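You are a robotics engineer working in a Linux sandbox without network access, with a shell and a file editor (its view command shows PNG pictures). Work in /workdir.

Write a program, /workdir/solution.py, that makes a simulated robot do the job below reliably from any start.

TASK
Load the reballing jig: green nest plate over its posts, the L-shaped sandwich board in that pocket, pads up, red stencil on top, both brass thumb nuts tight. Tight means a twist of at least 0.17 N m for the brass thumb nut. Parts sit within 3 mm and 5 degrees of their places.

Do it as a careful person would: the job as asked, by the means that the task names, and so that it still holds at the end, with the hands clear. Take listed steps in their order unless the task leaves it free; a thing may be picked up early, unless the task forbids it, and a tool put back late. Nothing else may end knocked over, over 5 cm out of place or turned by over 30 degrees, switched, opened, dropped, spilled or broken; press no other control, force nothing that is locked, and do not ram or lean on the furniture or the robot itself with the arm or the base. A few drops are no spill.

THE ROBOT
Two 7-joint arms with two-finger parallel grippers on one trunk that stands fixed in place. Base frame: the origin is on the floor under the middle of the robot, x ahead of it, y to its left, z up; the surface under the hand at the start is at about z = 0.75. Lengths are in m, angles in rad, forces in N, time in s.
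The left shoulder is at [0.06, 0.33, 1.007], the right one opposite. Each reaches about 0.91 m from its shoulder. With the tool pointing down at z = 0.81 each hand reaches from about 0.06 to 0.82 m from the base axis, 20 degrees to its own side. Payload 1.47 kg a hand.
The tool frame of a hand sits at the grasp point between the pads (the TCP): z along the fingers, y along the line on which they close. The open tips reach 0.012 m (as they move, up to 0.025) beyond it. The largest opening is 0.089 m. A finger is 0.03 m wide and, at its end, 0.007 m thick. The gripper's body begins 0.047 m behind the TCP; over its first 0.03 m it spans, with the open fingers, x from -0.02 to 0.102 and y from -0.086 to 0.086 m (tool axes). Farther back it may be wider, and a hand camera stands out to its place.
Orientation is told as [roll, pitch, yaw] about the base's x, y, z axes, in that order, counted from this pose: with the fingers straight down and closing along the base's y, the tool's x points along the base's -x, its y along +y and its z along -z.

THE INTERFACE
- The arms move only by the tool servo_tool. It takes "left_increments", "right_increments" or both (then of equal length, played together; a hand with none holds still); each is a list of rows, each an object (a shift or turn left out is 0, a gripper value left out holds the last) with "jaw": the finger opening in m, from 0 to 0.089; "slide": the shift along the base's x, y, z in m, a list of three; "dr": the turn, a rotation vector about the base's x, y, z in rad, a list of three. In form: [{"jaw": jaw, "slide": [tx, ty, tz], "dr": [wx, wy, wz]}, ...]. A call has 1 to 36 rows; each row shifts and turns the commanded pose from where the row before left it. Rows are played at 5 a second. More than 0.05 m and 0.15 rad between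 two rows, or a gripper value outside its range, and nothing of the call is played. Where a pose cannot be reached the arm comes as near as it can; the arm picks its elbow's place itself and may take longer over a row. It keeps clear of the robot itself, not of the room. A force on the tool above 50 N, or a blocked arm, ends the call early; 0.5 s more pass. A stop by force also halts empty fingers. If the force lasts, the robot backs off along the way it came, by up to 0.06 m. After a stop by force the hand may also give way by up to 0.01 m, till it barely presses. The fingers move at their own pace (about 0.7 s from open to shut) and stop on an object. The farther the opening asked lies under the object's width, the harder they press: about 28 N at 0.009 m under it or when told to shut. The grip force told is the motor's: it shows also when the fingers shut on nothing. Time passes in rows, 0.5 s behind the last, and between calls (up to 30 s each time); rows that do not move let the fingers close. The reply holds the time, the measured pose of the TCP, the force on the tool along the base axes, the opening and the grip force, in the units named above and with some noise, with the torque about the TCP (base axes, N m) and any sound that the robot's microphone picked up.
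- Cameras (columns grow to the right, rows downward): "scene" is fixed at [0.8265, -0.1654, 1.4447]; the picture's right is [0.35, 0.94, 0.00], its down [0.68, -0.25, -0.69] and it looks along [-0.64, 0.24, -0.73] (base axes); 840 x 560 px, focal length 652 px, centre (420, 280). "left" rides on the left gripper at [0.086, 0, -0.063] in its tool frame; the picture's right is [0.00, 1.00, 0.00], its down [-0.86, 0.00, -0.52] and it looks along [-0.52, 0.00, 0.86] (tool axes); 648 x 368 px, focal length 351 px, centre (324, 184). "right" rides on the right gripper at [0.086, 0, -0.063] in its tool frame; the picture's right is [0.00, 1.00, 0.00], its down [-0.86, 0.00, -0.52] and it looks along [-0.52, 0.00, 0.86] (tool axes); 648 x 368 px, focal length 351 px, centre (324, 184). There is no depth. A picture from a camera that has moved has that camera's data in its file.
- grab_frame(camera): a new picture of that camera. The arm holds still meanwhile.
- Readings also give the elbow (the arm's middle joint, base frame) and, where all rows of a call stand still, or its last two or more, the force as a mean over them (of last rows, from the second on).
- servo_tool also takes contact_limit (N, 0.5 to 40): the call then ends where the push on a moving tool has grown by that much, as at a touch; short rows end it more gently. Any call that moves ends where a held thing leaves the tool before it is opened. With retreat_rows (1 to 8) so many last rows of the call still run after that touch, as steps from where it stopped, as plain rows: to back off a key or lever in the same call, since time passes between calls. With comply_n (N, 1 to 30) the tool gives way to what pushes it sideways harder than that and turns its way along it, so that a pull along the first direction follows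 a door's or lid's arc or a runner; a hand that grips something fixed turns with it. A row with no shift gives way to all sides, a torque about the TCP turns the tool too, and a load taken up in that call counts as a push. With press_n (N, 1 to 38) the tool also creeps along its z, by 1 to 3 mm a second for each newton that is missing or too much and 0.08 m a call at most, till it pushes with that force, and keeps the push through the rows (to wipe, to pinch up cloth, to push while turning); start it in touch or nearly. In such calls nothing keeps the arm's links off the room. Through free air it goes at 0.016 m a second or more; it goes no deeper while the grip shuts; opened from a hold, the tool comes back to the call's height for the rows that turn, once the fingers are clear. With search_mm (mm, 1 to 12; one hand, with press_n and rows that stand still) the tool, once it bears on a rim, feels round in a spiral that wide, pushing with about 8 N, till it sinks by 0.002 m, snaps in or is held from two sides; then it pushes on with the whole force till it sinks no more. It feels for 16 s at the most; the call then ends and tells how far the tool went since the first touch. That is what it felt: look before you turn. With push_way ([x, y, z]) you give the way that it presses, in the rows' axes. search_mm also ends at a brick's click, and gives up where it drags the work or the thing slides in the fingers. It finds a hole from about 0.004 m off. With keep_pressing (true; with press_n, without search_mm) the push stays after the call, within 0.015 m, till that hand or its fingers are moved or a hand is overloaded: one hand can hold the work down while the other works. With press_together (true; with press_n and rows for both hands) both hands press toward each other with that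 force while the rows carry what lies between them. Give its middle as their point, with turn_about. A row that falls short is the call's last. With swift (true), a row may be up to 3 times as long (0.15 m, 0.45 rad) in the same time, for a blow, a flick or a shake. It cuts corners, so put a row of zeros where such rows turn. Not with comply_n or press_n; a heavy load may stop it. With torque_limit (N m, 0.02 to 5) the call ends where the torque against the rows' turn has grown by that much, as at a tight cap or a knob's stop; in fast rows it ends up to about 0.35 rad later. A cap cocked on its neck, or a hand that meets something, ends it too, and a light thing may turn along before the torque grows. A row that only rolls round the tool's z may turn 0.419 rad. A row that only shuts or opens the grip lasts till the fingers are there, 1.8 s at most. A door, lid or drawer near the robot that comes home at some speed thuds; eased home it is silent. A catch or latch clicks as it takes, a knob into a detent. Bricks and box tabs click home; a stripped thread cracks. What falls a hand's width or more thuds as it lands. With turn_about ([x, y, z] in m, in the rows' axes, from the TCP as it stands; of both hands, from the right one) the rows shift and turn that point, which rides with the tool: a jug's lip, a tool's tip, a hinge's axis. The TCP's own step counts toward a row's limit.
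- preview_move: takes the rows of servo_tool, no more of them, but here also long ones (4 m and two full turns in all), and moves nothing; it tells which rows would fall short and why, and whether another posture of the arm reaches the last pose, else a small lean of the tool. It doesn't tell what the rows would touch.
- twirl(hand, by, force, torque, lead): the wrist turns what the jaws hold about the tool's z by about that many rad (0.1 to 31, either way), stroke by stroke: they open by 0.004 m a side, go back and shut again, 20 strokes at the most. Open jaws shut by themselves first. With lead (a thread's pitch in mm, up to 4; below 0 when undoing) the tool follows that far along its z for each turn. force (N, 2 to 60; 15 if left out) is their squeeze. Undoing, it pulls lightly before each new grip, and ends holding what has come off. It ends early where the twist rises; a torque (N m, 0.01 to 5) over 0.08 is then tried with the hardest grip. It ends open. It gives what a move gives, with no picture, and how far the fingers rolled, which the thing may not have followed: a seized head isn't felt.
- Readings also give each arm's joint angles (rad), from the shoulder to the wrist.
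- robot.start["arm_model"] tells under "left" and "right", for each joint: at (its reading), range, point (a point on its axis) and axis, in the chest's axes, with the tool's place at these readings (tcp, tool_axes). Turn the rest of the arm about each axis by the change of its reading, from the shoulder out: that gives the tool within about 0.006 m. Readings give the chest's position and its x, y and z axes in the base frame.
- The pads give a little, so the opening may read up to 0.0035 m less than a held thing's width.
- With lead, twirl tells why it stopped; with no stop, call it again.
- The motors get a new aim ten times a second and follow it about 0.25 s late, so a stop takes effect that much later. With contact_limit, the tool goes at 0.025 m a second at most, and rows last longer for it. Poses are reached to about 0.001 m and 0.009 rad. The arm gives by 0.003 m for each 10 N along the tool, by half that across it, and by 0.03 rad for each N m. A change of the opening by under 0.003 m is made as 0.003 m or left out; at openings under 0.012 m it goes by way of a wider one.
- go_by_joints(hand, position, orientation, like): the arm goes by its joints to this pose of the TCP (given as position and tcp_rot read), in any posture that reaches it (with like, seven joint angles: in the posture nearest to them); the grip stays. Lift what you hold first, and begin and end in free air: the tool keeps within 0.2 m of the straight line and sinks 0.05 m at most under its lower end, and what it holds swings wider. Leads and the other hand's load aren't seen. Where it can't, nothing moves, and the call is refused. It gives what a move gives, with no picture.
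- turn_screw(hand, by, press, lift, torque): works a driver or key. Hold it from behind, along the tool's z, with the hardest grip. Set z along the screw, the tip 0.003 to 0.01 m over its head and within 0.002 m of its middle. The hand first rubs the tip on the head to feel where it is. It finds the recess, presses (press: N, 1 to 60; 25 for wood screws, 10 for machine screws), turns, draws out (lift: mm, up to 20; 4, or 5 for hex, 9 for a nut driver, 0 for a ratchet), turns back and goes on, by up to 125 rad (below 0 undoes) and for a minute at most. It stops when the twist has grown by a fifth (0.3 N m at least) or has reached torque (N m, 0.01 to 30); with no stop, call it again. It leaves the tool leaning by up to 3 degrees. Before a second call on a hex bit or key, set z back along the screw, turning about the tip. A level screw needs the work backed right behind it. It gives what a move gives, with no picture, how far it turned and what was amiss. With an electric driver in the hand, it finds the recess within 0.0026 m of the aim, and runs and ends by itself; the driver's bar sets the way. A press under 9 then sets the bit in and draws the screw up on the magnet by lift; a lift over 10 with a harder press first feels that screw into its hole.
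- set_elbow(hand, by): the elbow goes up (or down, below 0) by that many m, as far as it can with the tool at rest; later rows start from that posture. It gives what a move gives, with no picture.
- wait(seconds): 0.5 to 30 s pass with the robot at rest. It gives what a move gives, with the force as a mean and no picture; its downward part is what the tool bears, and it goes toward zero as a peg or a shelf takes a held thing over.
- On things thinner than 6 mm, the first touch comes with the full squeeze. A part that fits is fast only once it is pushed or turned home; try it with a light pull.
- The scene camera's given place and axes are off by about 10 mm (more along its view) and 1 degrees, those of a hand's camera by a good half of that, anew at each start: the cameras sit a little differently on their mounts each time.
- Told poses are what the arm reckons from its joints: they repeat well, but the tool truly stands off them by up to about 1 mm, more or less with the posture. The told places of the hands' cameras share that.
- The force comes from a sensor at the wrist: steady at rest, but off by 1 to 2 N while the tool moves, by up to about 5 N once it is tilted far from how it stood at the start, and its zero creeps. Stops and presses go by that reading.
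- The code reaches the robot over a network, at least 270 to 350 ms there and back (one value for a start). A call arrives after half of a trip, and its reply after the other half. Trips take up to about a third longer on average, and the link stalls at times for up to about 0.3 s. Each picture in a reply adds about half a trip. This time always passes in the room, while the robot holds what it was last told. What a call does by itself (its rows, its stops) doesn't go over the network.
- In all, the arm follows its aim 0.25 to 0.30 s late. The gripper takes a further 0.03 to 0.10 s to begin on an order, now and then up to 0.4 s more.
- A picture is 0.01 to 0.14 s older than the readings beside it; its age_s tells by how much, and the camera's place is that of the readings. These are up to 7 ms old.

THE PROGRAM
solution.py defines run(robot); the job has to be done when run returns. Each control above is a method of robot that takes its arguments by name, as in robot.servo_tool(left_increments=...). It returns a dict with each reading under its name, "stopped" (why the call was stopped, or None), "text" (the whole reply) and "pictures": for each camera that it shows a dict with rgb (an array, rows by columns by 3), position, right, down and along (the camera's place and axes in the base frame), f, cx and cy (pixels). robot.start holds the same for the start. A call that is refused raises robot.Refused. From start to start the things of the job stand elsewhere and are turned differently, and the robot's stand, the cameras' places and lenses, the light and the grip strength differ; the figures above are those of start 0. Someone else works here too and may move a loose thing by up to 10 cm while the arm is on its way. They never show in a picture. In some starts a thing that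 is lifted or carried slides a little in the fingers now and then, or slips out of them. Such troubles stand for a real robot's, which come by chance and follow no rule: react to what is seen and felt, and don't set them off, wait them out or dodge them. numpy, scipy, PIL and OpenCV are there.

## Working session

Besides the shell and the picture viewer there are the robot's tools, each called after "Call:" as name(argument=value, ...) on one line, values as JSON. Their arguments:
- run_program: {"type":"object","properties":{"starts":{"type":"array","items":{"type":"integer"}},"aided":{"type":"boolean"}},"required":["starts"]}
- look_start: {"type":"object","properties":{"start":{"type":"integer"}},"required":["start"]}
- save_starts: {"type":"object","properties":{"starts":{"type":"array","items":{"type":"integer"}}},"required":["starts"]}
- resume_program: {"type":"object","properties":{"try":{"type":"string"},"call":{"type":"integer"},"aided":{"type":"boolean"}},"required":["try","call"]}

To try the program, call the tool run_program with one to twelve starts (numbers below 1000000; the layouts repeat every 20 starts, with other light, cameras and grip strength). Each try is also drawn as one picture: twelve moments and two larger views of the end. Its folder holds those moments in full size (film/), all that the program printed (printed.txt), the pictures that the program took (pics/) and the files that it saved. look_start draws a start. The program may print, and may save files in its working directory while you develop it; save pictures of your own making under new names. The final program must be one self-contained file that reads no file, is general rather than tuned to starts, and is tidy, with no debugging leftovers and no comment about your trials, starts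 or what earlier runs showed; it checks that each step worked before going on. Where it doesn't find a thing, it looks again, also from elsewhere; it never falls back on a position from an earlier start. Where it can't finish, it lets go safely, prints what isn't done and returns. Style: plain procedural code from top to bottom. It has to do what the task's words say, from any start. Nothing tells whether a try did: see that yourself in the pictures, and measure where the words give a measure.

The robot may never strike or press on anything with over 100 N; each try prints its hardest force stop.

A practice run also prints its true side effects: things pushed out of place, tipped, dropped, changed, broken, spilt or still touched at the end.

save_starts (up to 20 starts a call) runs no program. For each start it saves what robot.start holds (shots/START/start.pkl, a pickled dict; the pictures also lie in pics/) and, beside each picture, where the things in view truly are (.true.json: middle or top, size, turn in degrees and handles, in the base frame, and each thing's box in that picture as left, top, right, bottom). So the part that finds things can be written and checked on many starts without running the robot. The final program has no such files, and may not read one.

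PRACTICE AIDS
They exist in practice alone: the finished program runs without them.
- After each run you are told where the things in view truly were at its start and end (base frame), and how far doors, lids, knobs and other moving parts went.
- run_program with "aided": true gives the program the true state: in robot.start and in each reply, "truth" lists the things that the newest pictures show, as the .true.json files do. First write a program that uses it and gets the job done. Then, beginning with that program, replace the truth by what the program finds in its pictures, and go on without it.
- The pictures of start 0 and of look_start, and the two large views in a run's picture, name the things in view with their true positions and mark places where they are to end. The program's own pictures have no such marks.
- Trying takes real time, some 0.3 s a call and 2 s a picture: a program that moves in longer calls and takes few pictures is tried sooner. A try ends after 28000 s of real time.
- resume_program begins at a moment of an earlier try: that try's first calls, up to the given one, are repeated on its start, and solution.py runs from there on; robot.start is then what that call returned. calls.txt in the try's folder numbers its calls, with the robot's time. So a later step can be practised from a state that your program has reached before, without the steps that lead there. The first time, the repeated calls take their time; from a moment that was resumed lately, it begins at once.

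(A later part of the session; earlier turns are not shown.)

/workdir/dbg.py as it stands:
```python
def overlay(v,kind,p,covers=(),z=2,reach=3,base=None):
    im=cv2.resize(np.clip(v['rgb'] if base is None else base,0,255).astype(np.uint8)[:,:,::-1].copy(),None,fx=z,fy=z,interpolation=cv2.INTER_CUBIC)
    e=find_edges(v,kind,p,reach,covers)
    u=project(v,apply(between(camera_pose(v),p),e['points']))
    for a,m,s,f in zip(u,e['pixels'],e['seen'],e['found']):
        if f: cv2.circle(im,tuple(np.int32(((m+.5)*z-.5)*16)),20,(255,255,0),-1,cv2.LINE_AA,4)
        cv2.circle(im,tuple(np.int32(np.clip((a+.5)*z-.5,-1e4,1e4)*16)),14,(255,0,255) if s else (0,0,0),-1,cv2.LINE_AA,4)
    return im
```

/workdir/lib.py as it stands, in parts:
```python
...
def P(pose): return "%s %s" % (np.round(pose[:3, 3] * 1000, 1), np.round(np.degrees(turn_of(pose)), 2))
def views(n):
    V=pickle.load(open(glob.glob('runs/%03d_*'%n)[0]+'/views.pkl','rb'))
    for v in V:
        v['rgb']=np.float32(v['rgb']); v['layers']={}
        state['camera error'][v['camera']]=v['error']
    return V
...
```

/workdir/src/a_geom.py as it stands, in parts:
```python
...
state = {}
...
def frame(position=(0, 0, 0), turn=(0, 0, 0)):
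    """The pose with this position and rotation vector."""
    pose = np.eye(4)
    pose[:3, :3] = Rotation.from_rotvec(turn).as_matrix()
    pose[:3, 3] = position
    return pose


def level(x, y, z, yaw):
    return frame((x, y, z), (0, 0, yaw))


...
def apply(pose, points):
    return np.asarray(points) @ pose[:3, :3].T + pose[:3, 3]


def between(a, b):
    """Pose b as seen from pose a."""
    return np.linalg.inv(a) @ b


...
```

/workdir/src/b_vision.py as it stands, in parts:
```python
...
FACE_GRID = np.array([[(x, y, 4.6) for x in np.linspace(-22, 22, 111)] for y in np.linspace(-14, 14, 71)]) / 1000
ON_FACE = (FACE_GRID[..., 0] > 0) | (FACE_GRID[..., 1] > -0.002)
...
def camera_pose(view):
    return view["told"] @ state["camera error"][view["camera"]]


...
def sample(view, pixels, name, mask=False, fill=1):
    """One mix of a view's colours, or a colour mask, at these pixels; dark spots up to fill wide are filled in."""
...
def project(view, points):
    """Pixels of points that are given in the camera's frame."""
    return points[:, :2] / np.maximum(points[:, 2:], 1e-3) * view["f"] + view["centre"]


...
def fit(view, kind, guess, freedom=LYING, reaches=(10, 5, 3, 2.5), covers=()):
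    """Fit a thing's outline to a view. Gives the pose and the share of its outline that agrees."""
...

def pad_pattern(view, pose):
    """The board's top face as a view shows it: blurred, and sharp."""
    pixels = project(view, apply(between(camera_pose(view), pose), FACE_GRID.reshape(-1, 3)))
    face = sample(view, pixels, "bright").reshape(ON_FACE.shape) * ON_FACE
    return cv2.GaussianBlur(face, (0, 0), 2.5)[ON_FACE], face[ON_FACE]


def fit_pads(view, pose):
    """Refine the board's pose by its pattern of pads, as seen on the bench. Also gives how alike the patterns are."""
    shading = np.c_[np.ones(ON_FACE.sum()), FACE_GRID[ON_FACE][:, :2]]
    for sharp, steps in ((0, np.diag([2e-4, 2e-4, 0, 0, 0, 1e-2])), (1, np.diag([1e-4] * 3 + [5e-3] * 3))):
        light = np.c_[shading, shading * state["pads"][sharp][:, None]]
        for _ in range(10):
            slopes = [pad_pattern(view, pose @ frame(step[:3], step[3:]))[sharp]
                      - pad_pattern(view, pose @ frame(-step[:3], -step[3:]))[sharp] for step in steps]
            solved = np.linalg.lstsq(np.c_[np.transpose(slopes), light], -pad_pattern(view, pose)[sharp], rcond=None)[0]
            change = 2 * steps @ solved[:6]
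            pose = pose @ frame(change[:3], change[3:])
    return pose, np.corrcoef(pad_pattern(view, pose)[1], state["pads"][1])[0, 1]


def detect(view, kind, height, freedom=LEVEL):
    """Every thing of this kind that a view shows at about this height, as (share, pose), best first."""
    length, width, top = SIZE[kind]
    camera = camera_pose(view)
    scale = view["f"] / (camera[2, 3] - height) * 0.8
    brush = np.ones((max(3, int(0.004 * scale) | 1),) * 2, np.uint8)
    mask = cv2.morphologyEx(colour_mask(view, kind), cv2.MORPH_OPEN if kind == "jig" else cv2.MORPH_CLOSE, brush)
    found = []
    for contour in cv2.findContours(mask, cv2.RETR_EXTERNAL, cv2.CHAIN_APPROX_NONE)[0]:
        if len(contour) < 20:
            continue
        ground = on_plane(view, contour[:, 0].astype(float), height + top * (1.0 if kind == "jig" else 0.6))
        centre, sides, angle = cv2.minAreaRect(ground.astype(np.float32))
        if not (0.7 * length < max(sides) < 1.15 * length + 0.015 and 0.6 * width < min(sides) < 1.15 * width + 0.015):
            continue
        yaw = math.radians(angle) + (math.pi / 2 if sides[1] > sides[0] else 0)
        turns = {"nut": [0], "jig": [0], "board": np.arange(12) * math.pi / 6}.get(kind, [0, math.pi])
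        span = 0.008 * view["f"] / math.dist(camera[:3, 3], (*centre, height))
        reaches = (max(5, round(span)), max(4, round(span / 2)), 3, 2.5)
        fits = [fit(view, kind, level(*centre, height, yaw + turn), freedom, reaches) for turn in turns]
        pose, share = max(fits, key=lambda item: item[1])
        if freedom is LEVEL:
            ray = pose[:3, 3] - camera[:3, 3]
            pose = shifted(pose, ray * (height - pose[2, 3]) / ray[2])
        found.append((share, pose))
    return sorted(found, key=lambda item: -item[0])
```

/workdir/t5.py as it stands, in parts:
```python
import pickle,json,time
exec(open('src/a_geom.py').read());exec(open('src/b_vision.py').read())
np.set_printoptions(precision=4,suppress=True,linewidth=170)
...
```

```bash
cd /workdir; head -70 runs/012_start20/printed.txt | cut -c1-220
```

```text
[16] survey ['nest', 'stencil', 'jig', 'board', 'nut 1', 'nut 2'] [] ['[324.  94. 750.] [-0.   -0.   86.01]', '[298.2 -80.  750. ] [-0.    0.    3.55]', '[415.8  25.9 750. ] [ 0.    0.   91.26]', '[ 464.5 -164.   750. ] 
The left camera fits its views to 0.21 px.
The right camera fits its views to 0.21 px.
[89] #1 measure jig left [415.5  20.5 750. ] [-0.  -0.  89.9] share 1.00 | [-5.4  0.3 -0. ] [-0.    0.   -1.36]
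[91] #2 measure jig left [415.6  20.4 750. ] [-0.   -0.   89.88] share 0.98 | [-0.1 -0.  -0. ] [-0.    0.   -0.02]
[91] vote 1.0456953
[96] #3 measure nest left [325.8  90.1 750. ] [-0.    0.   84.48] share 0.91 | [0.  0.2 0. ] [ 0.    0.   -0.02]
[100] #4 measure nest left [323.4  87.4 750. ] [ 0.   -0.   83.35] share 0.22 | [-2.9  2.1 -0. ] [-0.   -0.   -1.13]
[105] #5 measure nest left [324.1  94.  750. ] [ 0.   -0.   83.48] share 0.26 | [ 3.7  2.  -0. ] [-0.   -0.   -0.99]
[108] #6 measure nest left [314.9  13.1 750. ] [ 0.    0.   83.35] share 1.00 | [-77.6   3.4  -0. ] [ 0.   -0.   -1.13]
[112] #7 measure nest left [314.8  13.3 750. ] [-0.   0.  83.5] share 0.86 | [ 0.1  0.2 -0. ] [-0.    0.    0.15]
[114] #8 measure nest left [314.9  13.3 750. ] [-0.    0.   83.47] share 0.86 | [ 0.  -0.1 -0. ] [ 0.   -0.   -0.04]
[118] #9 measure nest left [314.9  12.6 750. ] [ 0.   -0.   83.47] share 0.97 | [-0.7 -0.1  0. ] [ 0. -0.  0.]
[125] touch 0.0009 [0.1, -0.4, 0.5]
[129] gripped 0.0548 25.9 [-0.1, 0.0, 1.2]
[129] #10 measure nest left [314.6  12.3 750. ] [ 0.   -0.   83.53] share 0.99 | [-0.3  0.3 -0. ] [-0.   -0.    0.06]
[129] held [  0.3  -0.1 -24. ] [ 0.11  0.17 -0.07]
[134] #11 in hand nest left [416.1  39.2 815.7] [ 0.06 -0.42 89.77] share 0.97 | [  0.3   0.  -24.2] [ 0.11 -0.01 -0.02]
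[134] #12 measure jig left [415.4  20.4 750. ] [ 0.   -0.   89.38] share 0.65 | [0.  0.2 0. ] [ 0.  -0.  -0.5]
[139] #13 in hand nest left [415.4  20.  800. ] [ 0.06 -0.24 89.61] share 0.98 | [  0.4  -0.1 -24. ] [ 0.11 -0.19 -0.  ]
[139] #14 measure jig left [414.8  20.1 750. ] [ 0. -0. 90.] share 0.89 | [-0.4  0.6  0. ] [-0.    0.    0.62]
[146] lowered nest 0.0004 [0.2, 0.1, -0.1] [-0.01, 0.04, 0.0] stopped in row 25 (left hand): the force on the tool changed by as much as was asked; the commanded pose now lies on the row's line, as far along as the tool 
[150] #15 seated nest left [415.7  19.8 768.1] [-0.18 -0.06 89.53] share 0.99 | [-0.2 -0.9  0.1] [-0.15  0.08 -0.47]
The nest is in its place.
[163] #16 measure board right [ 457.4 -172.7  750. ] [ -0.     0.   134.85] share 1.00 | [-0.8 11.3  0. ] [-0.    0.   -1.67]
[167] #17 measure board right [ 457.4 -173.   750. ] [  0.    -0.   134.65] share 0.98 | [-0.2  0.2 -0. ] [ 0.  -0.  -0.2]
[172] touch 0.0005 [-0.6, 0.1, 0.6]
[176] gripped 0.03 25.5 [-0.2, 0.4, 0.2]
[176] #18 measure board right [ 457.7 -172.4  750. ] [  0.    -0.   133.94] share 0.82 | [ 0.2 -0.7 -0. ] [-0.   -0.   -0.71]
[176] held [  8.5   0.4 -26.2] [ -0.63   0.08 179.15]
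[182] #19 in hand board right [415.2  -1.1 811.2] [-0.43  1.3  88.63] share 0.69 | [ 11.2   0.4 -28.6] [ -2.15   0.43 177.83]
[182] #20 measure nest right [415.8  19.6 768. ] [ 0.   -0.   89.45] share 0.97 | [-0.5 -1.   0. ] [ 0.   -0.   -0.56]
[186] #21 in hand board right [415.   23.3 781.6] [ 0.36 -1.6  90.92] share 0.81 | [  8.2   0.6 -25.8] [ -0.23  -0.83 179.22]
[186] #22 measure nest right [415.5  21.6 768. ] [-0.    0.   89.46] share 0.96 | [ 2.   0.3 -0. ] [-0.    0.    0.01]
[192] #23 in hand board right [416.4  19.6 776.8] [-0.71  0.57 88.71] share 0.73 | [ 10.4   0.5 -27.7] [ -1.45  -0.58 178.2 ]
[192] #24 measure nest right [415.8  21.7 768. ] [ 0.   -0.   89.49] share 0.98 | [ 0.1 -0.3 -0. ] [ 0.   -0.    0.03]
[199] #25 in hand board right [416.6  21.  778.9] [-0.3  -0.38 89.48] share 0.66 | [ 11.1   0.5 -28. ] [ -1.79  -1.07 177.93]
[199] #26 measure nest right [415.9  21.5 768. ] [ 0.  -0.  89.5] share 0.98 | [-0.1 -0.1  0. ] [-0.    0.    0.01]
[205] #27 in hand board right [416.3  20.8 778.8] [-0.09  0.01 89.38] share 0.67 | [ 11.4   0.5 -28.2] [ -1.96  -1.18 177.88]
[205] #28 measure nest right [415.6  21.5 768. ] [-0.    0.   89.51] share 0.98 | [-0.1  0.2  0. ] [-0.  0.  0.]
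[211] #29 in hand board right [415.3  22.6 778.8] [ 0.37  0.19 89.54] share 0.69 | [ 10.7   0.4 -27.6] [ -1.67  -0.54 177.98]
[211] #30 measure nest right [415.8  21.6 768. ] [-0.    0.   89.48] share 0.98 | [ 0.2 -0.2 -0. ] [-0.   -0.   -0.02]
[214] #31 in hand board right [416.1  21.5 778.9] [ 0.45  0.24 89.57] share 0.69 | [ 10.6   0.4 -27.6] [ -1.64  -0.42 178.02]
[214] #32 measure nest right [415.7  21.5 768. ] [-0.    0.   89.48] share 0.97 | [-0.2  0.1  0. ] [0. 0. 0.]
[219] lowered board 0.0004 [-0.5, 0.4, 0.7] [-0.08, -0.05, 0.0] stopped in row 8 (right hand): the force on the tool changed by as much as was asked; the commanded pose now lies on the row's line, as far along as the too
[223] #33 seated board right [416.1  25.1 776. ] [ 3.02 -2.33 90.2 ] share 0.68 | [ 3.6 -0.4  2. ] [ 0.45 -3.41  0.75]
The board doesn't sit right.
[227] #34 measure board right [415.5  25.  776.1] [ 4.06 -1.17 91.05] share 0.94 | [3.6 0.2 2.1] [ 1.85 -3.31  1.6 ]
[231] #35 measure board right [415.9  29.4 783.1] [ 8.92 -3.17 89.42] share 0.74 | [ 4.8 -0.3  6.8] [ 1.74 -4.42 -1.47]
[234] #36 measure board right [415.5  24.5 775.3] [ 5.19 -0.01 90.3 ] share 0.85 | [-5.9 -0.1 -7.1] [-0.34  4.42  0.64]
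[236] #37 measure board right [416.   29.5 783.5] [10.13 -2.83 89.25] share 0.75 | [ 5.5 -0.1  7.9] [ 1.32 -4.98 -0.78]
[239] #38 measure board right [416.7  28.4 782.1] [ 8.18 -4.95 89.19] share 0.75 | [-1.2 -0.8 -1.1] [-2.59 -0.12  0.09]
[254] touch -0.0052 [-0.4, 0.7, 0.5]
[258] gripped 0.0196 0.0 [-0.3, 0.5, 0.0]
The fingers didn't get hold of the board.
[273] #39 measure board left [420.4  33.4 750. ] [ 0.   -0.   90.02] share 0.58 | [  0.3  -4.8 -32.4] [-2.06  8.37  0.65]
[276] #40 measure board left [417.1  22.1 780.1] [ 4.5   1.34 91.84] share 0.88 | [-6.5 -0.6 -1.1] [1.78 6.42 2.27]
[279] #41 measure board left [415.6  19.  784.4] [ 0.66  3.51 91.73] share 0.59 | [-3.   1.9  4.4] [-1.    3.83 -0.23]
[282] #42 measure board left [418.7  24.5 750. ] [-0.   -0.   87.13] share 0.54 | [  1.2  -3.6 -30. ] [-3.75  1.91 -4.75]
[284] #43 measure board left [416.4  22.8 777.9] [ 4.07 -2.46 90.48] share 0.86 | [ 0.6  0.6 -2.2] [-2.74 -2.14 -1.24]
[288] #44 measure board left [414.9  19.  783.9] [ 0.71  3.05 91.39] share 0.71 | [-3.4  1.6  6.2] [1.42 5.64 0.78]
[300] touch -0.0057 [0.1, 0.2, -0.1]
[304] gripped 0.0204 0.0 [0.0, 0.1, -0.4]
The fingers didn't get hold of the board.
[310] #45 measure board left [414.5  14.3 792.1] [ 0.26  4.79 92.17] share 0.63 | [-4.9  0.8  8. ] [0.82 1.39 0.78]
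[313] #46 measure board left [415.3  18.6 786.3] [-0.18  3.61 91.67] share 0.65 | [ 4.5 -1.3 -5.5] [-1.01 -0.46 -0.53]
[326] touch -0.0053 [0.1, 0.1, 0.1]
[330] gripped 0.0199 0.1 [0.1, 0.1, -0.3]
The fingers didn't get hold of the board.
[345] #47 measure board right [415.6  29.3 784.3] [10.04 -2.64 89.79] share 0.81 | [10.8 -0.6 -1.5] [  2.42 -10.54  -1.43]
```

```bash
cd /workdir; head -110 runs/012_start25/printed.txt | cut -c1-200
```

```text
[16] survey ['nest', 'stencil', 'jig', 'board', 'nut 1', 'nut 2'] [] ['[635.1 198.5 750. ] [ -0.    -0.   -55.32]', '[ 684.4 -128.1  750. ] [ -0.    -0.   175.61]', '[730.5  19.  750. ] [-0.   -0.   9
The left camera fits its views to 0.35 px.
The right camera fits its views to 0.28 px.
[91] #1 measure jig left [716.   20.3 750. ] [-0.   -0.   89.97] share 1.00 | [ 1.4 14.5 -0. ] [ 0.   -0.   -0.49]
[94] #2 measure jig left [716.1  20.1 750. ] [-0.   -0.   89.96] share 1.00 | [-0.2 -0.  -0. ] [-0.   -0.   -0.01]
[94] vote 1.2365812
[94] jig to [676.   0. 750.] [ 0.    0.   89.96] ['board']
[106] #3 measure board right [587.6 -17.  750. ] [-0.    0.   45.08] share 1.00 | [-10.8  16.    0. ] [ 0.    0.   -0.95]
[110] #4 measure board right [587.8 -16.4 750. ] [ 0.   -0.   45.16] share 1.00 | [ 0.5  0.3 -0. ] [-0.   -0.    0.08]
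[120] touch 0.0016 [-0.1, -0.4, 0.5]
[124] gripped 0.03 25.8 [0.0, -0.1, 0.0]
[124] #5 measure board right [588.1 -17.4 750. ] [ 0.   -0.   44.91] share 0.74 | [-0.5 -0.9 -0. ] [ 0.    0.   -0.25]
[124] held [  9.1  -0.4 -27.3] [  0.18   0.   179.73]
[138] jig to [676.   0. 750.] [ 0.    0.   89.96] []
[151] #6 measure jig left [716.   20.5 750. ] [ 0.    0.   90.02] share 1.00 | [0.4 0.1 0. ] [0.   0.   0.06]
[155] #7 measure jig left [716.3  20.2 750. ] [-0.  0. 90.] share 1.00 | [-0.3 -0.3 -0. ] [-0.    0.   -0.03]
[169] touch 0.0007 [-0.3, 0.1, 0.6]
[173] gripped 0.074 25.7 [-2.7, 1.8, -0.2]
[173] #8 measure jig left [715.8  20.5 750. ] [ 0.  -0.  90.2] share 0.69 | [0.3 0.5 0. ] [ 0.  -0.   0.2]
[173] held [  1.4   0.5 -25.5] [  0.53 -13.52   0.29]
[186] #9 measure jig left [677.6   3.5 750. ] [-0.   -0.   89.78] share 1.00 | [1.4 0.  0.9] [-0.17  0.12 -0.32]
[188] #10 measure jig left [677.5   3.3 750. ] [-0.  -0.  89.8] share 1.00 | [-0.2  0.2 -0. ] [-0.    0.    0.02]
[188] vote 1.3314054
[193] #11 measure nest left [619.  204.9 750. ] [ -0.    -0.   -55.81] share 0.91 | [-0.2  0.1  0. ] [-0.   -0.   -0.07]
[196] #12 measure nest left [619.1 204.6 750. ] [  0.     0.   -55.79] share 0.98 | [ 0.3 -0.2  0. ] [-0.    0.    0.02]
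[206] touch 0.0015 [-0.5, -0.1, 0.4]
[210] gripped 0.0553 26.0 [-0.3, 0.3, -0.2]
[210] #13 measure nest left [618.4 203.9 750. ] [ -0.     0.   -55.38] share 0.81 | [ 0.2 -0.9 -0. ] [-0.   -0.    0.41]
[210] held [ -0.2   0.4 -24.5] [   0.09   -0.18 -179.88]
[217] #14 in hand nest left [676.  -14.6 816.1] [ 0.19  0.17 89.5 ] share 1.00 | [ -0.5   0.1 -23.6] [   0.16   -0.18 -179.97]
[217] #15 measure jig left [677.8   3.5 750. ] [-0.    0.   89.78] share 1.00 | [ 0.2 -0.3  0. ] [ 0.    0.   -0.02]
[222] #16 in hand nest left [677.4   3.6 800.2] [-0.01  0.01 89.82] share 0.99 | [ -0.5   0.  -23.5] [   0.2    -0.18 -180.  ]
[222] #17 measure jig left [677.9   3.2 750. ] [-0.    0.   89.95] share 1.00 | [-0.3 -0.1  0. ] [-0.   -0.    0.17]
[228] #18 in hand nest left [678.2   3.2 800. ] [ 0.04 -0.04 90.32] share 0.99 | [ -0.5   0.1 -23.6] [   0.1    -0.18 -179.96]
[228] #19 measure jig left [677.8   3.3 750. ] [-0.    0.   89.92] share 1.00 | [ 0.1  0.1 -0. ] [ 0.    0.   -0.04]
[231] lowered nest 0.0274 [-0.9, 0.7, -1.1] [0.04, -0.01, -0.02] stopped in row 8 (left hand): the force on the tool changed by as much as was asked; the commanded pose now lies on the row's line, as 
The nest stopped 27 mm short.
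[234] #20 in hand nest left [677.5 -14.7 816.1] [-0.23  0.23 89.85] share 0.99 | [ -0.6  -0.1 -23.6] [   0.18   -0.18 -179.97]
[234] #21 measure jig left [677.7   3.4 750. ] [-0.   0.  89.7] share 1.00 | [ 0.1  0.1 -0. ] [ 0.    0.   -0.22]
[238] #22 in hand nest left [677.7   2.4 800.8] [ 0.04 -0.04 89.53] share 1.00 | [ -0.5   0.1 -23.5] [   0.28   -0.18 -179.94]
[238] #23 measure jig left [677.9   2.9 750. ] [-0.    0.   89.99] share 1.00 | [-0.5 -0.2  0. ] [-0.   -0.    0.29]
[241] #24 in hand nest left [678.1   3.1 800. ] [ 0.07 -0.07 90.03] share 1.00 | [ -0.7  -0.1 -23.7] [ -0.13   0.18 179.93]
[241] #25 measure jig left [678.    3.1 750. ] [-0.    0.   89.85] share 1.00 | [ 0.3 -0.  -0. ] [ 0.    0.   -0.14]
[244] lowered nest 0.0272 [-0.2, 0.2, -0.9] [0.02, -0.05, 0.01] stopped in row 8 (left hand): the force on the tool changed by as much as was asked; the commanded pose now lies on the row's line, as f
[248] searched 0.0006 ['the left tool went since the first touch: [-0.0005, 0.0005, -0.0149]', 'stopped in row 2 (left hand): it sank and bears again, or is held from two sides; the commanded pose is 
[254] #26 seated nest left [677.7   3.9 769.2] [ 0.64 -0.21 89.17] share 1.00 | [0.8 0.3 1.2] [ 0.28 -0.54 -0.67]
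The nest is in its place.
[264] #27 measure board left [585.  -41.3 750. ] [ 0.   -0.   46.77] share 0.86 | [-0.2 -1.5  0. ] [ 0.   -0.    0.82]
[268] #28 measure board left [584.8 -40.6 750. ] [-0.    0.   46.07] share 0.98 | [ 0.3  0.6 -0. ] [-0.   0.  -0.7]
[277] touch 0.0014 [-0.5, 0.0, 0.7]
[281] gripped 0.03 23.7 [-0.2, -0.1, 0.4]
[281] #29 measure board left [584.7 -41.  750. ] [-0.    0.   45.97] share 0.80 | [-0.3 -0.2 -0. ] [ 0.   0.  -0.1]
[281] held [ -8.8   0.2 -27.1] [ 0.17 -0.4  -0.1 ]
[286] #30 in hand board left [678.9  24.  810.9] [-1.52 -4.51 86.07] share 0.52 | [ -6.3   0.2 -29.7] [-3.69 -2.04 -3.67]
The board doesn't sit well in the fingers.
[303] #31 measure board left [682.2  91.4 750.1] [-12.82 -15.04  85.42] share 0.89 | [-0.4 -2.2  0.1] [-17.9   -1.51  -3.3 ]
[307] #32 measure board left [680.3  91.  750. ] [ 0.   -0.   91.11] share 0.77 | [-0.4  1.8  0.5] [17.93  1.26  4.88]
[309] #33 measure board left [679.3  91.3 750. ] [ 0.   -0.   88.24] share 0.78 | [0.2 1.  0. ] [-0.   -0.   -2.87]
[313] #34 measure board left [679.8  92.3 750. ] [-0.    0.   89.61] share 0.97 | [ 1.  -0.5 -0. ] [0.   0.   1.37]
[319] touch 0.0012 [-0.4, 0.2, 0.4]
[322] gripped 0.03 24.8 [-0.2, 0.1, -0.1]
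[322] #35 measure board left [679.8  92.3 750. ] [-0.    0.   89.47] share 0.56 | [-0.  0.  0.] [-0.   -0.   -0.14]
The fingers didn't get hold of the board.
[334] #36 measure board left [679.8  90.9 750. ] [-0.    0.   89.86] share 1.00 | [-1.4  0.1  0. ] [-0.   -0.    0.25]
[338] #37 measure board left [680.   90.8 750. ] [ 0.   -0.   89.68] share 1.00 | [-0.1 -0.3 -0. ] [ 0.   -0.   -0.19]
[348] touch 0.0012 [-0.3, 0.2, 0.6]
[351] gripped 0.03 25.3 [-0.3, 0.2, -0.2]
[351] #38 measure board left [680.5  90.4 750. ] [ 0.   -0.   89.47] share 0.94 | [-0.4 -0.5 -0. ] [-0.  -0.  -0.2]
[351] held [  8.6   0.1 -26.9] [  0.     0.   179.94]
[356] #39 in hand board left [678.3 -13.9 812.3] [ 0.07 -0.11 89.61] share 0.98 | [  8.6   0.1 -26.9] [   0.     -0.14 -179.98]
[356] #40 measure nest left [677.7   3.2 768. ] [ 0.   -0.   89.09] share 1.00 | [0.1 0.3 0. ] [-0.   -0.   -0.76]
[364] #41 in hand board left [677.9   2.9 779.5] [ 0.08 -0.12 89.1 ] share 0.98 | [  8.6   0.  -26.9] [  -0.02   -0.15 -179.97]
[364] #42 measure nest left [677.7   3.3 768. ] [-0.   0.  89.3] share 0.95 | [ 0.1 -0.   0. ] [-0.    0.    0.21]
[367] lowered board 0.0011 [-1.3, 0.7, 6.0] [0.0, 0.01, 0.01] None
[372] #43 seated board left [677.8   2.8 774. ] [ 0.18 -0.45 89.2 ] share 0.90 | [-0.5 -0.1  0. ] [-0.17 -0.4  -0.1 ]
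The board is in its place.
[387] #44 measure stencil right [ 667.2 -128.5  750. ] [ -0.     0.   175.21] share 0.85 | [0.2 0.1 0. ] [-0.  0. -0.]
[391] #45 measure stencil right [ 666.7 -128.9  750. ] [ -0.     0.   175.24] share 1.00 | [ 0.5  0.4 -0. ] [-0.    0.    0.03]
[398] touch 0.0015 [0.0, -0.1, 0.0]
[402] gripped 0.0556 24.5 [-0.4, -0.4, 0.3]
[402] #46 measure stencil right [ 666.5 -129.5  750. ] [ -0.    -0.   175.55] share 1.00 | [ 0.1  0.6 -0. ] [-0.   -0.    0.31]
[402] held [ -0.4  -0.3 -23.5] [   0.      0.18 -179.87]
[408] #47 in hand stencil right [678.1 -14.4 815.8] [-0.18  0.   89.15] share 0.96 | [ -0.1  -0.5 -23.4] [   0.01    0.18 -179.98]
[408] #48 measure nest right [676.8   3.9 768. ] [ 0.   -0.   89.55] share 0.73 | [ 0.5  0.9 -0. ] [ 0.   -0.    0.25]
[411] #49 in hand stencil right [677.1   4.  799.6] [ 0.31  0.14 89.82] share 0.98 | [ -0.2  -0.7 -23.4] [   0.      0.18 -180.  ]
[411] #50 measure nest right [676.5   4.9 768. ] [ 0.   -0.   89.25] share 0.79 | [ 1.   0.3 -0. ] [ 0.   0.  -0.3]
[413] #51 in hand stencil right [676.6   4.9 800. ] [-0.22 -0.14 89.3 ] share 0.97 | [ -0.3  -0.6 -23.5] [  -0.09    0.18 -179.89]
[413] #52 measure nest right [676.8   4.9 768. ] [ 0.   -0.   89.26] share 0.90 | [-0.  -0.3  0. ] [-0.   -0.    0.02]
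[418] lowered stencil -0.0002 [0.0, 0.0, 4.2] [0.17, 0.14, -0.03] None
[423] #53 seated stencil right [676.7   5.4 779.5] [ 0.05 -0.07 89.28] share 1.00 | [0.5 0.2 0.5] [-0.01 -0.07  0.01]
The stencil is in its place.
[435] #54 measure nut left [580.6 111.  750. ] [  0.    -0.   113.54] share 0.98 | [17.3  6.6 -0. ] [  0.    -0.   -29.35]
[437] #55 measure nut left [580.6 111.3 750. ] [  0.    -0.   113.54] share 0.94 | [ 0.2 -0.2  0. ] [-0. -0. -0.]
[441] #56 measure nut left [580.6 111.2 750. ] [ -0.     0.   113.54] share 0.99 | [-0.1  0.1 -0. ] [ 0.  0. -0.]
[447] touch 0.0015 [-0.4, 0.2, 0.1]
[450] gripped 0.0237 24.4 [-0.4, 0.0, -0.3]
[450] #57 measure nut left [580.1 111.2 750. ] [ -0.    -0.   113.54] share 0.95 | [0.2 0.4 0. ] [-0. -0. -0.]
[450] held [  0.3   0.4 -30. ] [-0.   -0.11  0.  ]
[456] #58 in hand nut 1 left [705.6  31.2 809.9] [  0.27   0.19 155.27] share 0.89 | [ -0.1   0.2 -29.2] [ 0.   -0.28  0.  ]
[456] #59 measure stencil left [677.6   3.1 779. ] [ 0.    0.   89.09] share 1.00 | [-1.8 -0.8  0. ] [ 0.    0.   -0.18]
[463] #60 in hand nut 1 left [678.   41.5 799.7] [  0.16  -0.44 154.7 ] share 0.79 | [  0.3   0.1 -29.6] [ 0.  -0.3  0. ]
[463] #61 measure stencil left [677.6   2.7 779. ] [ 0.    0.   89.13] share 1.00 | [-0.3 -0.1  0. ] [0.   0.   0.04]
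[466] lowered nut 1 0.0032 [-0.5, 0.4, -0.4] [-0.01, -0.07, 0.0] stopped in row 7 (left hand): the force on the tool changed by as much as was asked; the commanded pose now lies on the row's line, as 
[478] searched -0.0024 ['the left tool went since the first touch: [-0.0016, 0.0032, -0.0028]', 'stopped in row 2 (left hand): it sank and bears again, or is held from two sides; the commanded pose is
[481] #62 measure stencil left [675.8   6.2 779. ] [ 0.    0.   89.96] share 1.00 | [ 3.4  1.8 -0. ] [-0.   -0.    0.83]
[535] twirl [676.4  46.4 816. ] [  0.56   0.85 129.6 ] 13.003 6 None []
[536] #63 measure stencil left [675.6   6.6 779. ] [ 0.    0.   89.84] share 0.99 | [0.4 0.3 0. ] [-0.    0.   -0.11]
[591] twirl [675.4  46.7 815.1] [ -0.02  -1.25 130.51] 13.003 6 None []
[593] #64 measure stencil left [675.8   6.6 779. ] [ 0.    0.   89.79] share 1.00 | [-0.  -0.2  0. ] [ 0.    0.   -0.05]
[643] twirl [676.3  46.7 816.5] [ 0.03 -0.05 55.58] 11.746 6 the twist at the wrist rose to the torque asked for []
```

```bash
cd /workdir; cat > m.py <<'E'
import sys,cv2,numpy as np,glob
d=glob.glob('runs/%03d_start%s'%(int(sys.argv[1]),sys.argv[2]))[0]
ims=[cv2.imread('%s/o%03d.jpg'%(d,int(n))) for n in sys.argv[3:]]
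ims=[cv2.resize(i,(972,552),interpolation=cv2.INTER_AREA) for i in ims]
if len(ims)%2 and len(ims)>1: ims.append(ims[0]*0)
cv2.imwrite('v/a.png',np.vstack([np.hstack(ims[i:i+2]) for i in range(0,len(ims),2)]))
E
sed -i "s/^def views(n):/def views(n,s='*'):/; s/glob.glob('runs\/%03d_\*'%n)/glob.glob('runs\/%03d_start%s'%(n,s))/" lib.py; python m.py 12 20 17 18 19 21 33 34
```

```text
(no output)
```

View /workdir/v/a.png

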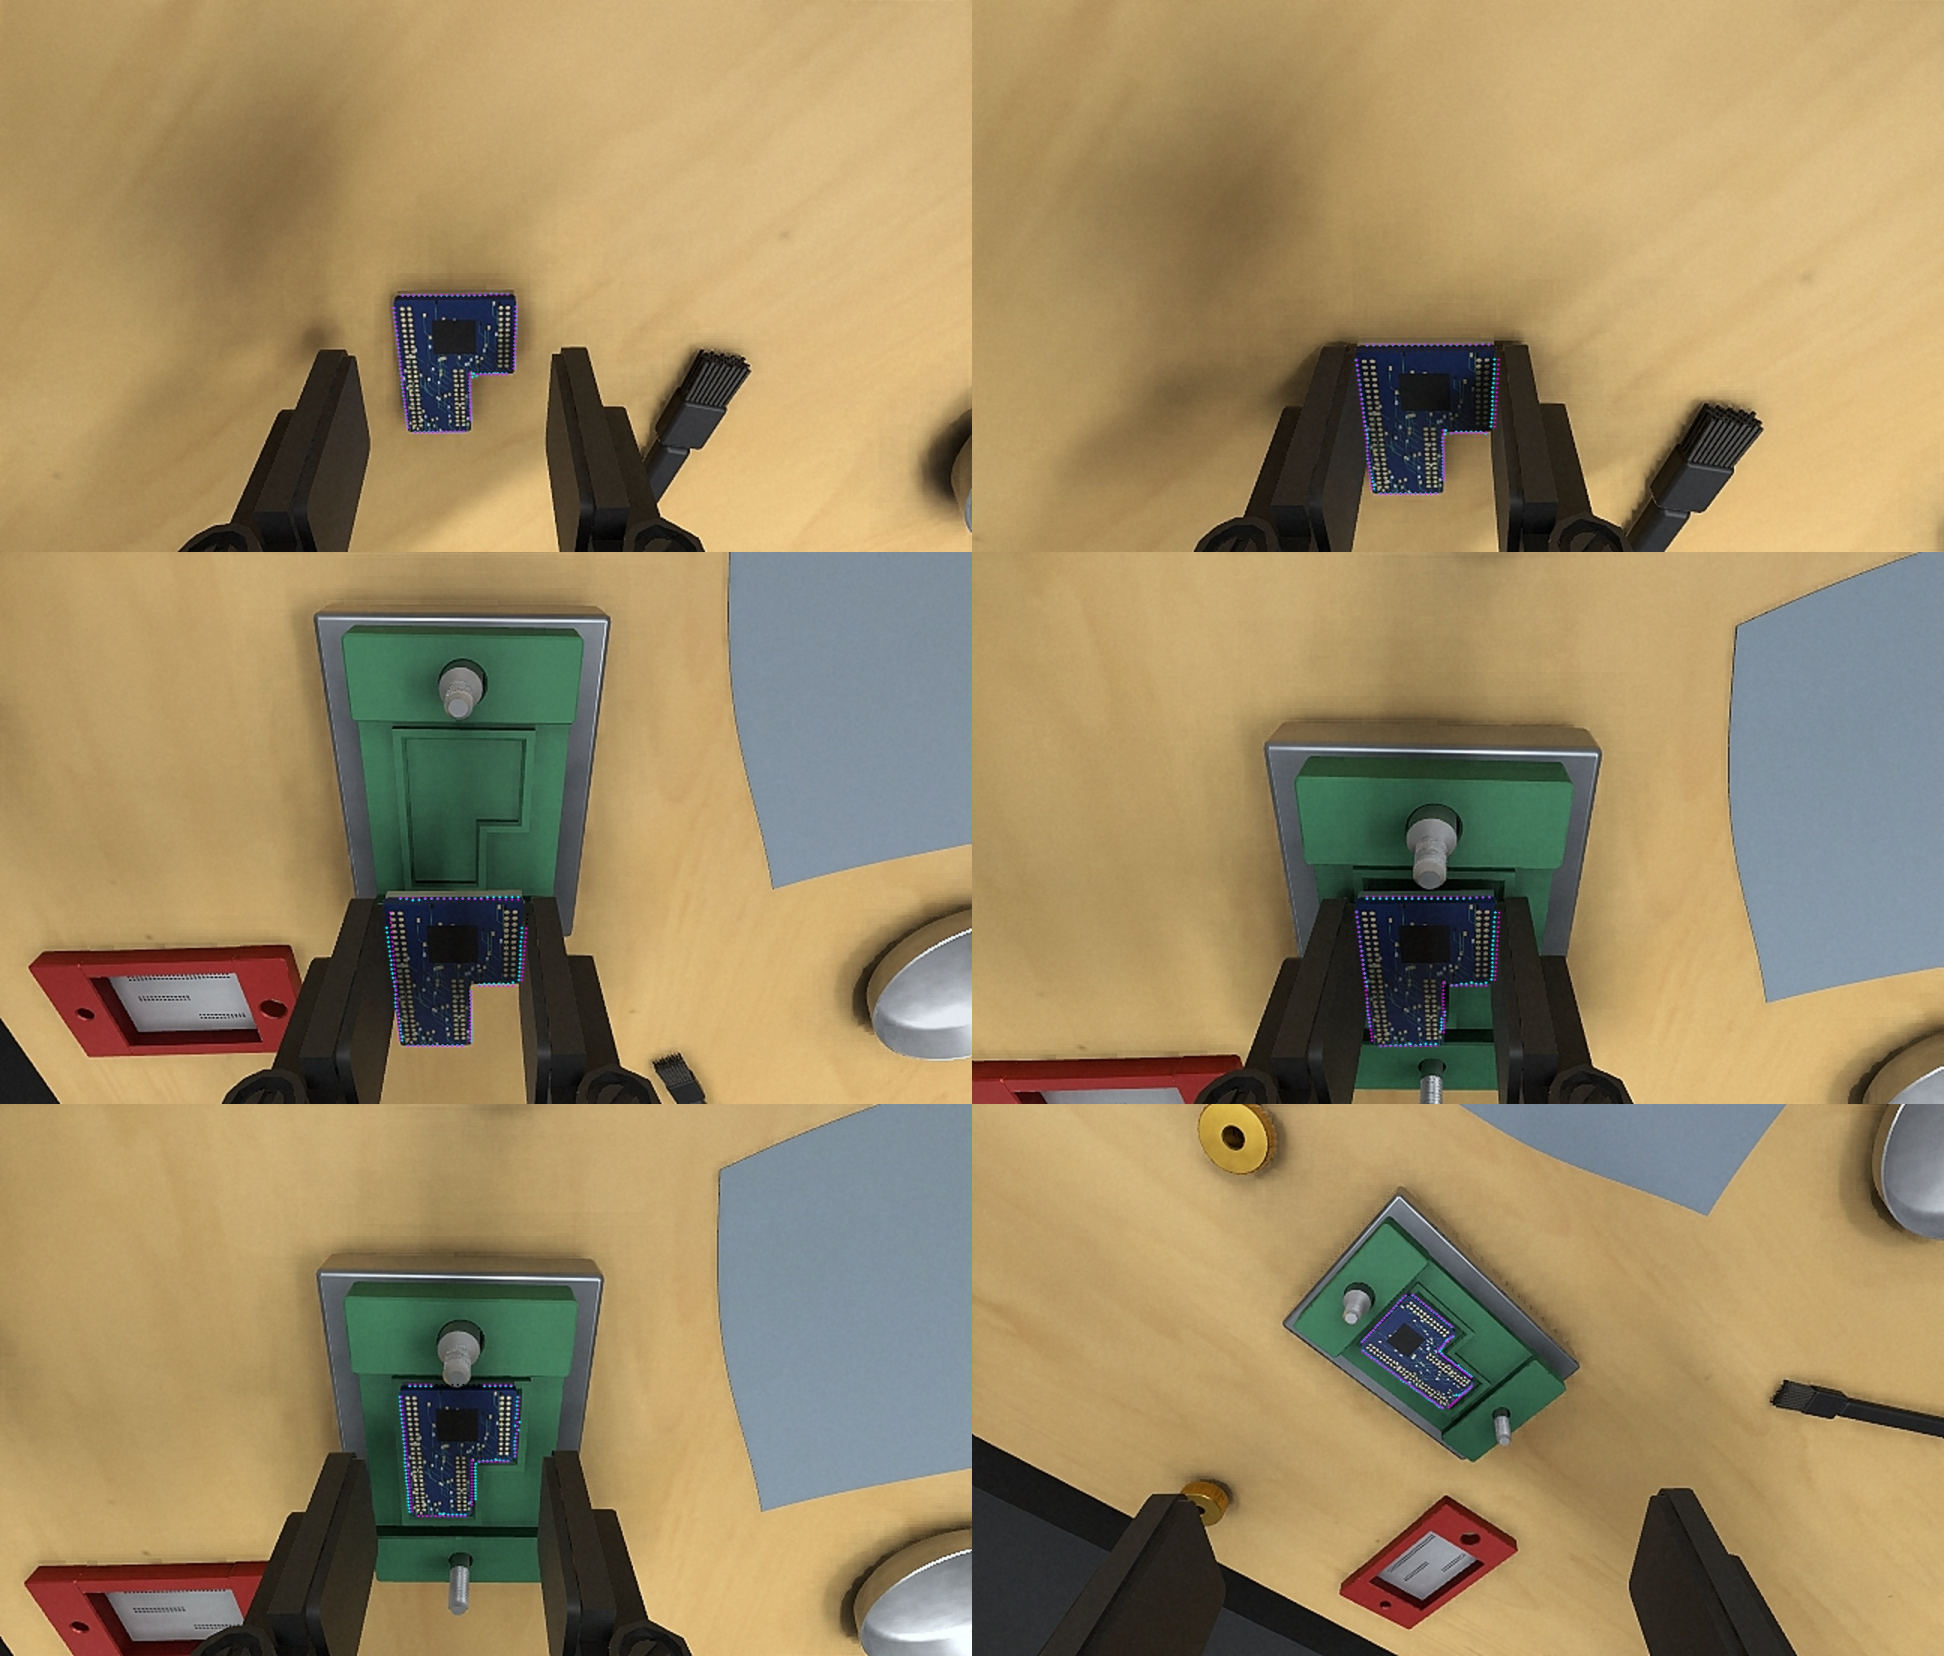

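```bash
cd /workdir; python - <<'E'
p='src/b_vision.py'; s=open(p).read()
a=s.index('def pad_pattern'); b=s.index('def detect')
s=s[:a]+'''def pad_pattern(view, pose):
    """The fine pattern on the board's top face as a view shows it, with light and shade taken out."""
    pixels = project(view, apply(between(camera_pose(view), pose), FACE_GRID.reshape(-1, 3)))
    face = np.log(sample(view, pixels, "bright").reshape(ON_FACE.shape) + 2)
    fine = face - cv2.GaussianBlur(face * ON_FACE, (0, 0), 5) / (cv2.GaussianBlur(ON_FACE * 1.0, (0, 0), 5) + 1e-9)
    fine = cv2.GaussianBlur(fine * ON_FACE, (0, 0), 0.7)[ON_FACE]
    return fine / (np.linalg.norm(fine) + 1e-9)


def fit_pads(view, guess):
    """Fit the board's pose by its pattern of pads, as seen on the bench. Also gives how alike the patterns are."""
    starts = [guess @ frame((x, y, 0)) for x in np.arange(-0.003, 0.0031, 0.0005) for y in (-0.0007, 0, 0.0007)]
    starts.sort(key=lambda pose: -pad_pattern(view, pose) @ state["pads"])
    steps = np.diag([1e-4] * 3 + [5e-3] * 3)
    fits = []
    for pose in starts[:3]:
        for _ in range(10):
            slopes = [pad_pattern(view, pose @ frame(step[:3], step[3:])) - pad_pattern(view, pose @ frame(-step[:3], -step[3:]))
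                      for step in steps]
            solved = np.linalg.lstsq(np.c_[np.transpose(slopes), state["pads"]], -pad_pattern(view, pose), rcond=None)[0]
            change = 2 * steps @ solved[:6]
            pose = pose @ frame(change[:3], change[3:])
        fits.append((pose, pad_pattern(view, pose) @ state["pads"]))
    return max(fits, key=lambda item: item[1])


'''+s[b:]
open(p,'w').write(s)
E
cat > t15.py <<'E'
exec(open('lib.py').read())
import time
rng=np.random.default_rng(0)
for run,st,ts,p0 in ((12,20,(167,176,182,186,192,214,223,227,231,234,236),level(.4574,-.173,.75,np.radians(134.65))),(12,25,(268,281,286),level(.5848,-.0406,.75,np.radians(46))),(12,25,(338,351,356,364,372),level(.68,.0908,.75,np.radians(89.7))),(9,0,(136,150,155,162,173),level(.4573,-.1741,.75,np.radians(135)))):
    V=views(run,st); T=[min(V,key=lambda v:abs(v['time']-t)) for t in ts]
    p,s=fit(T[0],'board',p0); state['pads']=pad_pattern(T[0],p); print(st,P(p),s)
    q,c=fit_pads(T[1],p); held=between(T[1]['hand'],q); print('  gripped',P(q),round(c,2),P(held))
    for v in T[2:]:
        inhand=len(v['covers']) and abs(v['covers'][0][1][1])<0.0175
        g=v['hand']@held if inhand else (level(.4156,.0245,.776,np.radians(90)) if st==20 else level(.6778,.003,.774,np.radians(89.2)) if st==25 else level(.4157,.02,.774,np.radians(90)))
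        t=time.time(); q,c=fit_pads(v,g); t=time.time()-t
        out=[]
        for k in range(8):
            g2=g@frame((rng.uniform(-3e-3,3e-3),0,rng.uniform(-2e-3,2e-3)),(0,rng.uniform(-.08,.08),0))
            q2,c2=fit_pads(v,g2); out.append('%.1f/%.2f'%(1e3*np.linalg.norm(q2[:3,3]-q[:3,3]),c2))
        print('  ',round(v['time']),P(q),round(c,2),P(between(v['hand'],q)) if inhand else '',round(t,2),' '.join(out))
E
python t15.py
```

```text
20 [ 457.4 -173.   750. ] [  0.    -0.   134.64] 0.9803921568627451
  gripped [ 457.7 -172.7  749.8] [ -0.1   -0.   134.63] 0.94 [  8.7   0.2 -26.4] [ -0.75   0.04 179.83]
   182 [414.9   1.5 813.3] [ 0.24  0.43 90.64] 0.96 [  8.6   0.1 -26.5] [ -0.63   0.22 179.85] 0.34 0.0/0.96 0.7/0.65 0.0/0.96 0.0/0.96 0.0/0.96 0.0/0.96 0.0/0.96 0.0/0.96
   186 [414.7  22.9 781.1] [ 0.63 -0.85 91.62] 0.96 [  8.7   0.2 -26.4] [ -0.68   0.21 179.92] 0.33 0.0/0.96 0.0/0.96 0.0/0.96 0.0/0.96 0.0/0.96 0.0/0.96 0.0/0.96 0.0/0.96
   192 [416.1  21.3 778.1] [ 0.04  0.53 90.4 ] 0.96 [  8.6   0.2 -26.5] [ -0.67   0.12 179.9 ] 0.32 0.0/0.96 0.6/0.82 0.0/0.96 0.0/0.96 0.0/0.96 0.0/0.96 0.0/0.96 0.0/0.96
   214 [415.7  23.3 780.2] [ 1.22  0.18 91.43] 0.96 [  8.8   0.  -26.3] [ -0.83   0.29 179.88] 0.33 0.0/0.96 0.0/0.96 0.0/0.96 0.0/0.96 0.0/0.96 1.3/0.74 0.0/0.96 0.0/0.96
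   223 [415.8  24.4 775.3] [ 2.36 -2.45 90.94] 0.97  0.32 0.0/0.97 0.0/0.97 0.0/0.97 0.0/0.97 0.0/0.97 0.0/0.97 0.0/0.97 0.2/0.96
   227 [415.2  24.4 775. ] [ 2.48 -2.3  90.89] 0.92  0.34 0.0/0.92 0.0/0.92 0.0/0.92 0.0/0.92 0.0/0.92 0.0/0.92 0.0/0.92 0.0/0.92
   231 [415.8  24.5 774.9] [ 2.51 -2.29 90.89] 0.93  0.33 0.0/0.93 0.0/0.93 0.0/0.93 0.0/0.93 0.0/0.93 0.0/0.93 0.0/0.93 0.0/0.93
   234 [415.7  24.2 774.9] [ 2.53 -2.3  90.9 ] 0.96  0.34 0.0/0.96 0.0/0.96 0.0/0.96 0.0/0.96 0.0/0.96 0.0/0.96 0.0/0.96 0.0/0.96
   236 [415.8  24.7 775.4] [ 2.62 -2.48 90.88] 0.92  0.33 0.0/0.92 0.0/0.92 0.0/0.92 0.0/0.92 0.0/0.92 0.0/0.92 0.0/0.92 0.0/0.92
25 [584.8 -40.6 750. ] [-0.    0.   46.07] 0.9803921568627451
  gripped [584.7 -40.9 750. ] [-0.12 -0.06 46.32] 0.95 [ -8.8   0.4 -27.1] [ 0.04 -0.41  0.25]
   286 [678.8  21.5 813.9] [ 0.09 -0.11 90.02] 0.9 [ -8.8   0.3 -26.7] [ 0.16 -0.24  0.23] 0.32 0.0/0.90 0.0/0.90 0.1/0.90 0.0/0.90 0.0/0.90 0.0/0.90 0.0/0.90 0.0/0.90
25 [680.   90.8 750. ] [ 0.   -0.   89.68] 1.0
  gripped [680.5  90.6 750.1] [-0.15 -0.04 89.48] 0.97 [  8.4   0.  -26.8] [ -0.11  -0.19 179.95]
   356 [678.2 -13.8 812.4] [-0.04 -0.11 89.59] 0.97 [  8.5  -0.  -26.8] [   0.1    -0.03 -180.  ] 0.35 0.0/0.97 0.0/0.97 0.0/0.97 0.0/0.97 0.0/0.97 0.0/0.97 0.0/0.97 0.0/0.97
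   364 [677.8   3.  779.6] [-0.04 -0.08 89.08] 0.97 [  8.5  -0.  -26.8] [   0.14   -0.06 -179.99] 0.33 0.0/0.97 0.0/0.97 0.0/0.97 0.0/0.97 0.0/0.97 0.0/0.97 0.0/0.97 0.0/0.97
   372 [677.7   2.9 774.1] [-0.03 -0.11 89.17] 0.99  0.34 0.0/0.99 0.0/0.99 0.0/0.99 0.0/0.99 0.0/0.99 0.0/0.99 0.0/0.99 0.0/0.99
0 [ 457.3 -174.1  750. ] [ -0.     0.   135.05] 1.0
  gripped [ 457.3 -174.3  750.1] [ -0.11   0.16 135.2 ] 0.94 [  9.3  -0.1 -25.8] [   0.83   -0.48 -179.82]
   155 [415.7   0.5 814.7] [ 0.05  0.36 90.25] 0.96 [  9.1   0.  -25.7] [   0.66   -0.41 -179.74] 0.34 0.0/0.96 0.0/0.96 0.0/0.96 0.0/0.96 0.0/0.96 0.0/0.96 0.0/0.96 0.0/0.96
   162 [416.5  20.7 779. ] [ 0.29 -0.22 90.24] 0.96 [  9.    0.1 -25.8] [   0.57   -0.34 -179.75] 0.34 0.0/0.96 0.0/0.96 0.0/0.96 0.0/0.96 0.0/0.96 0.0/0.96 0.0/0.96 0.0/0.96
   173 [415.7  19.4 773.8] [ 0.05  0.04 90.2 ] 0.99  0.33 0.0/0.99 0.0/0.99 0.0/0.99 0.0/0.99 0.0/0.99 0.0/0.99 0.0/0.99 0.0/0.99
```

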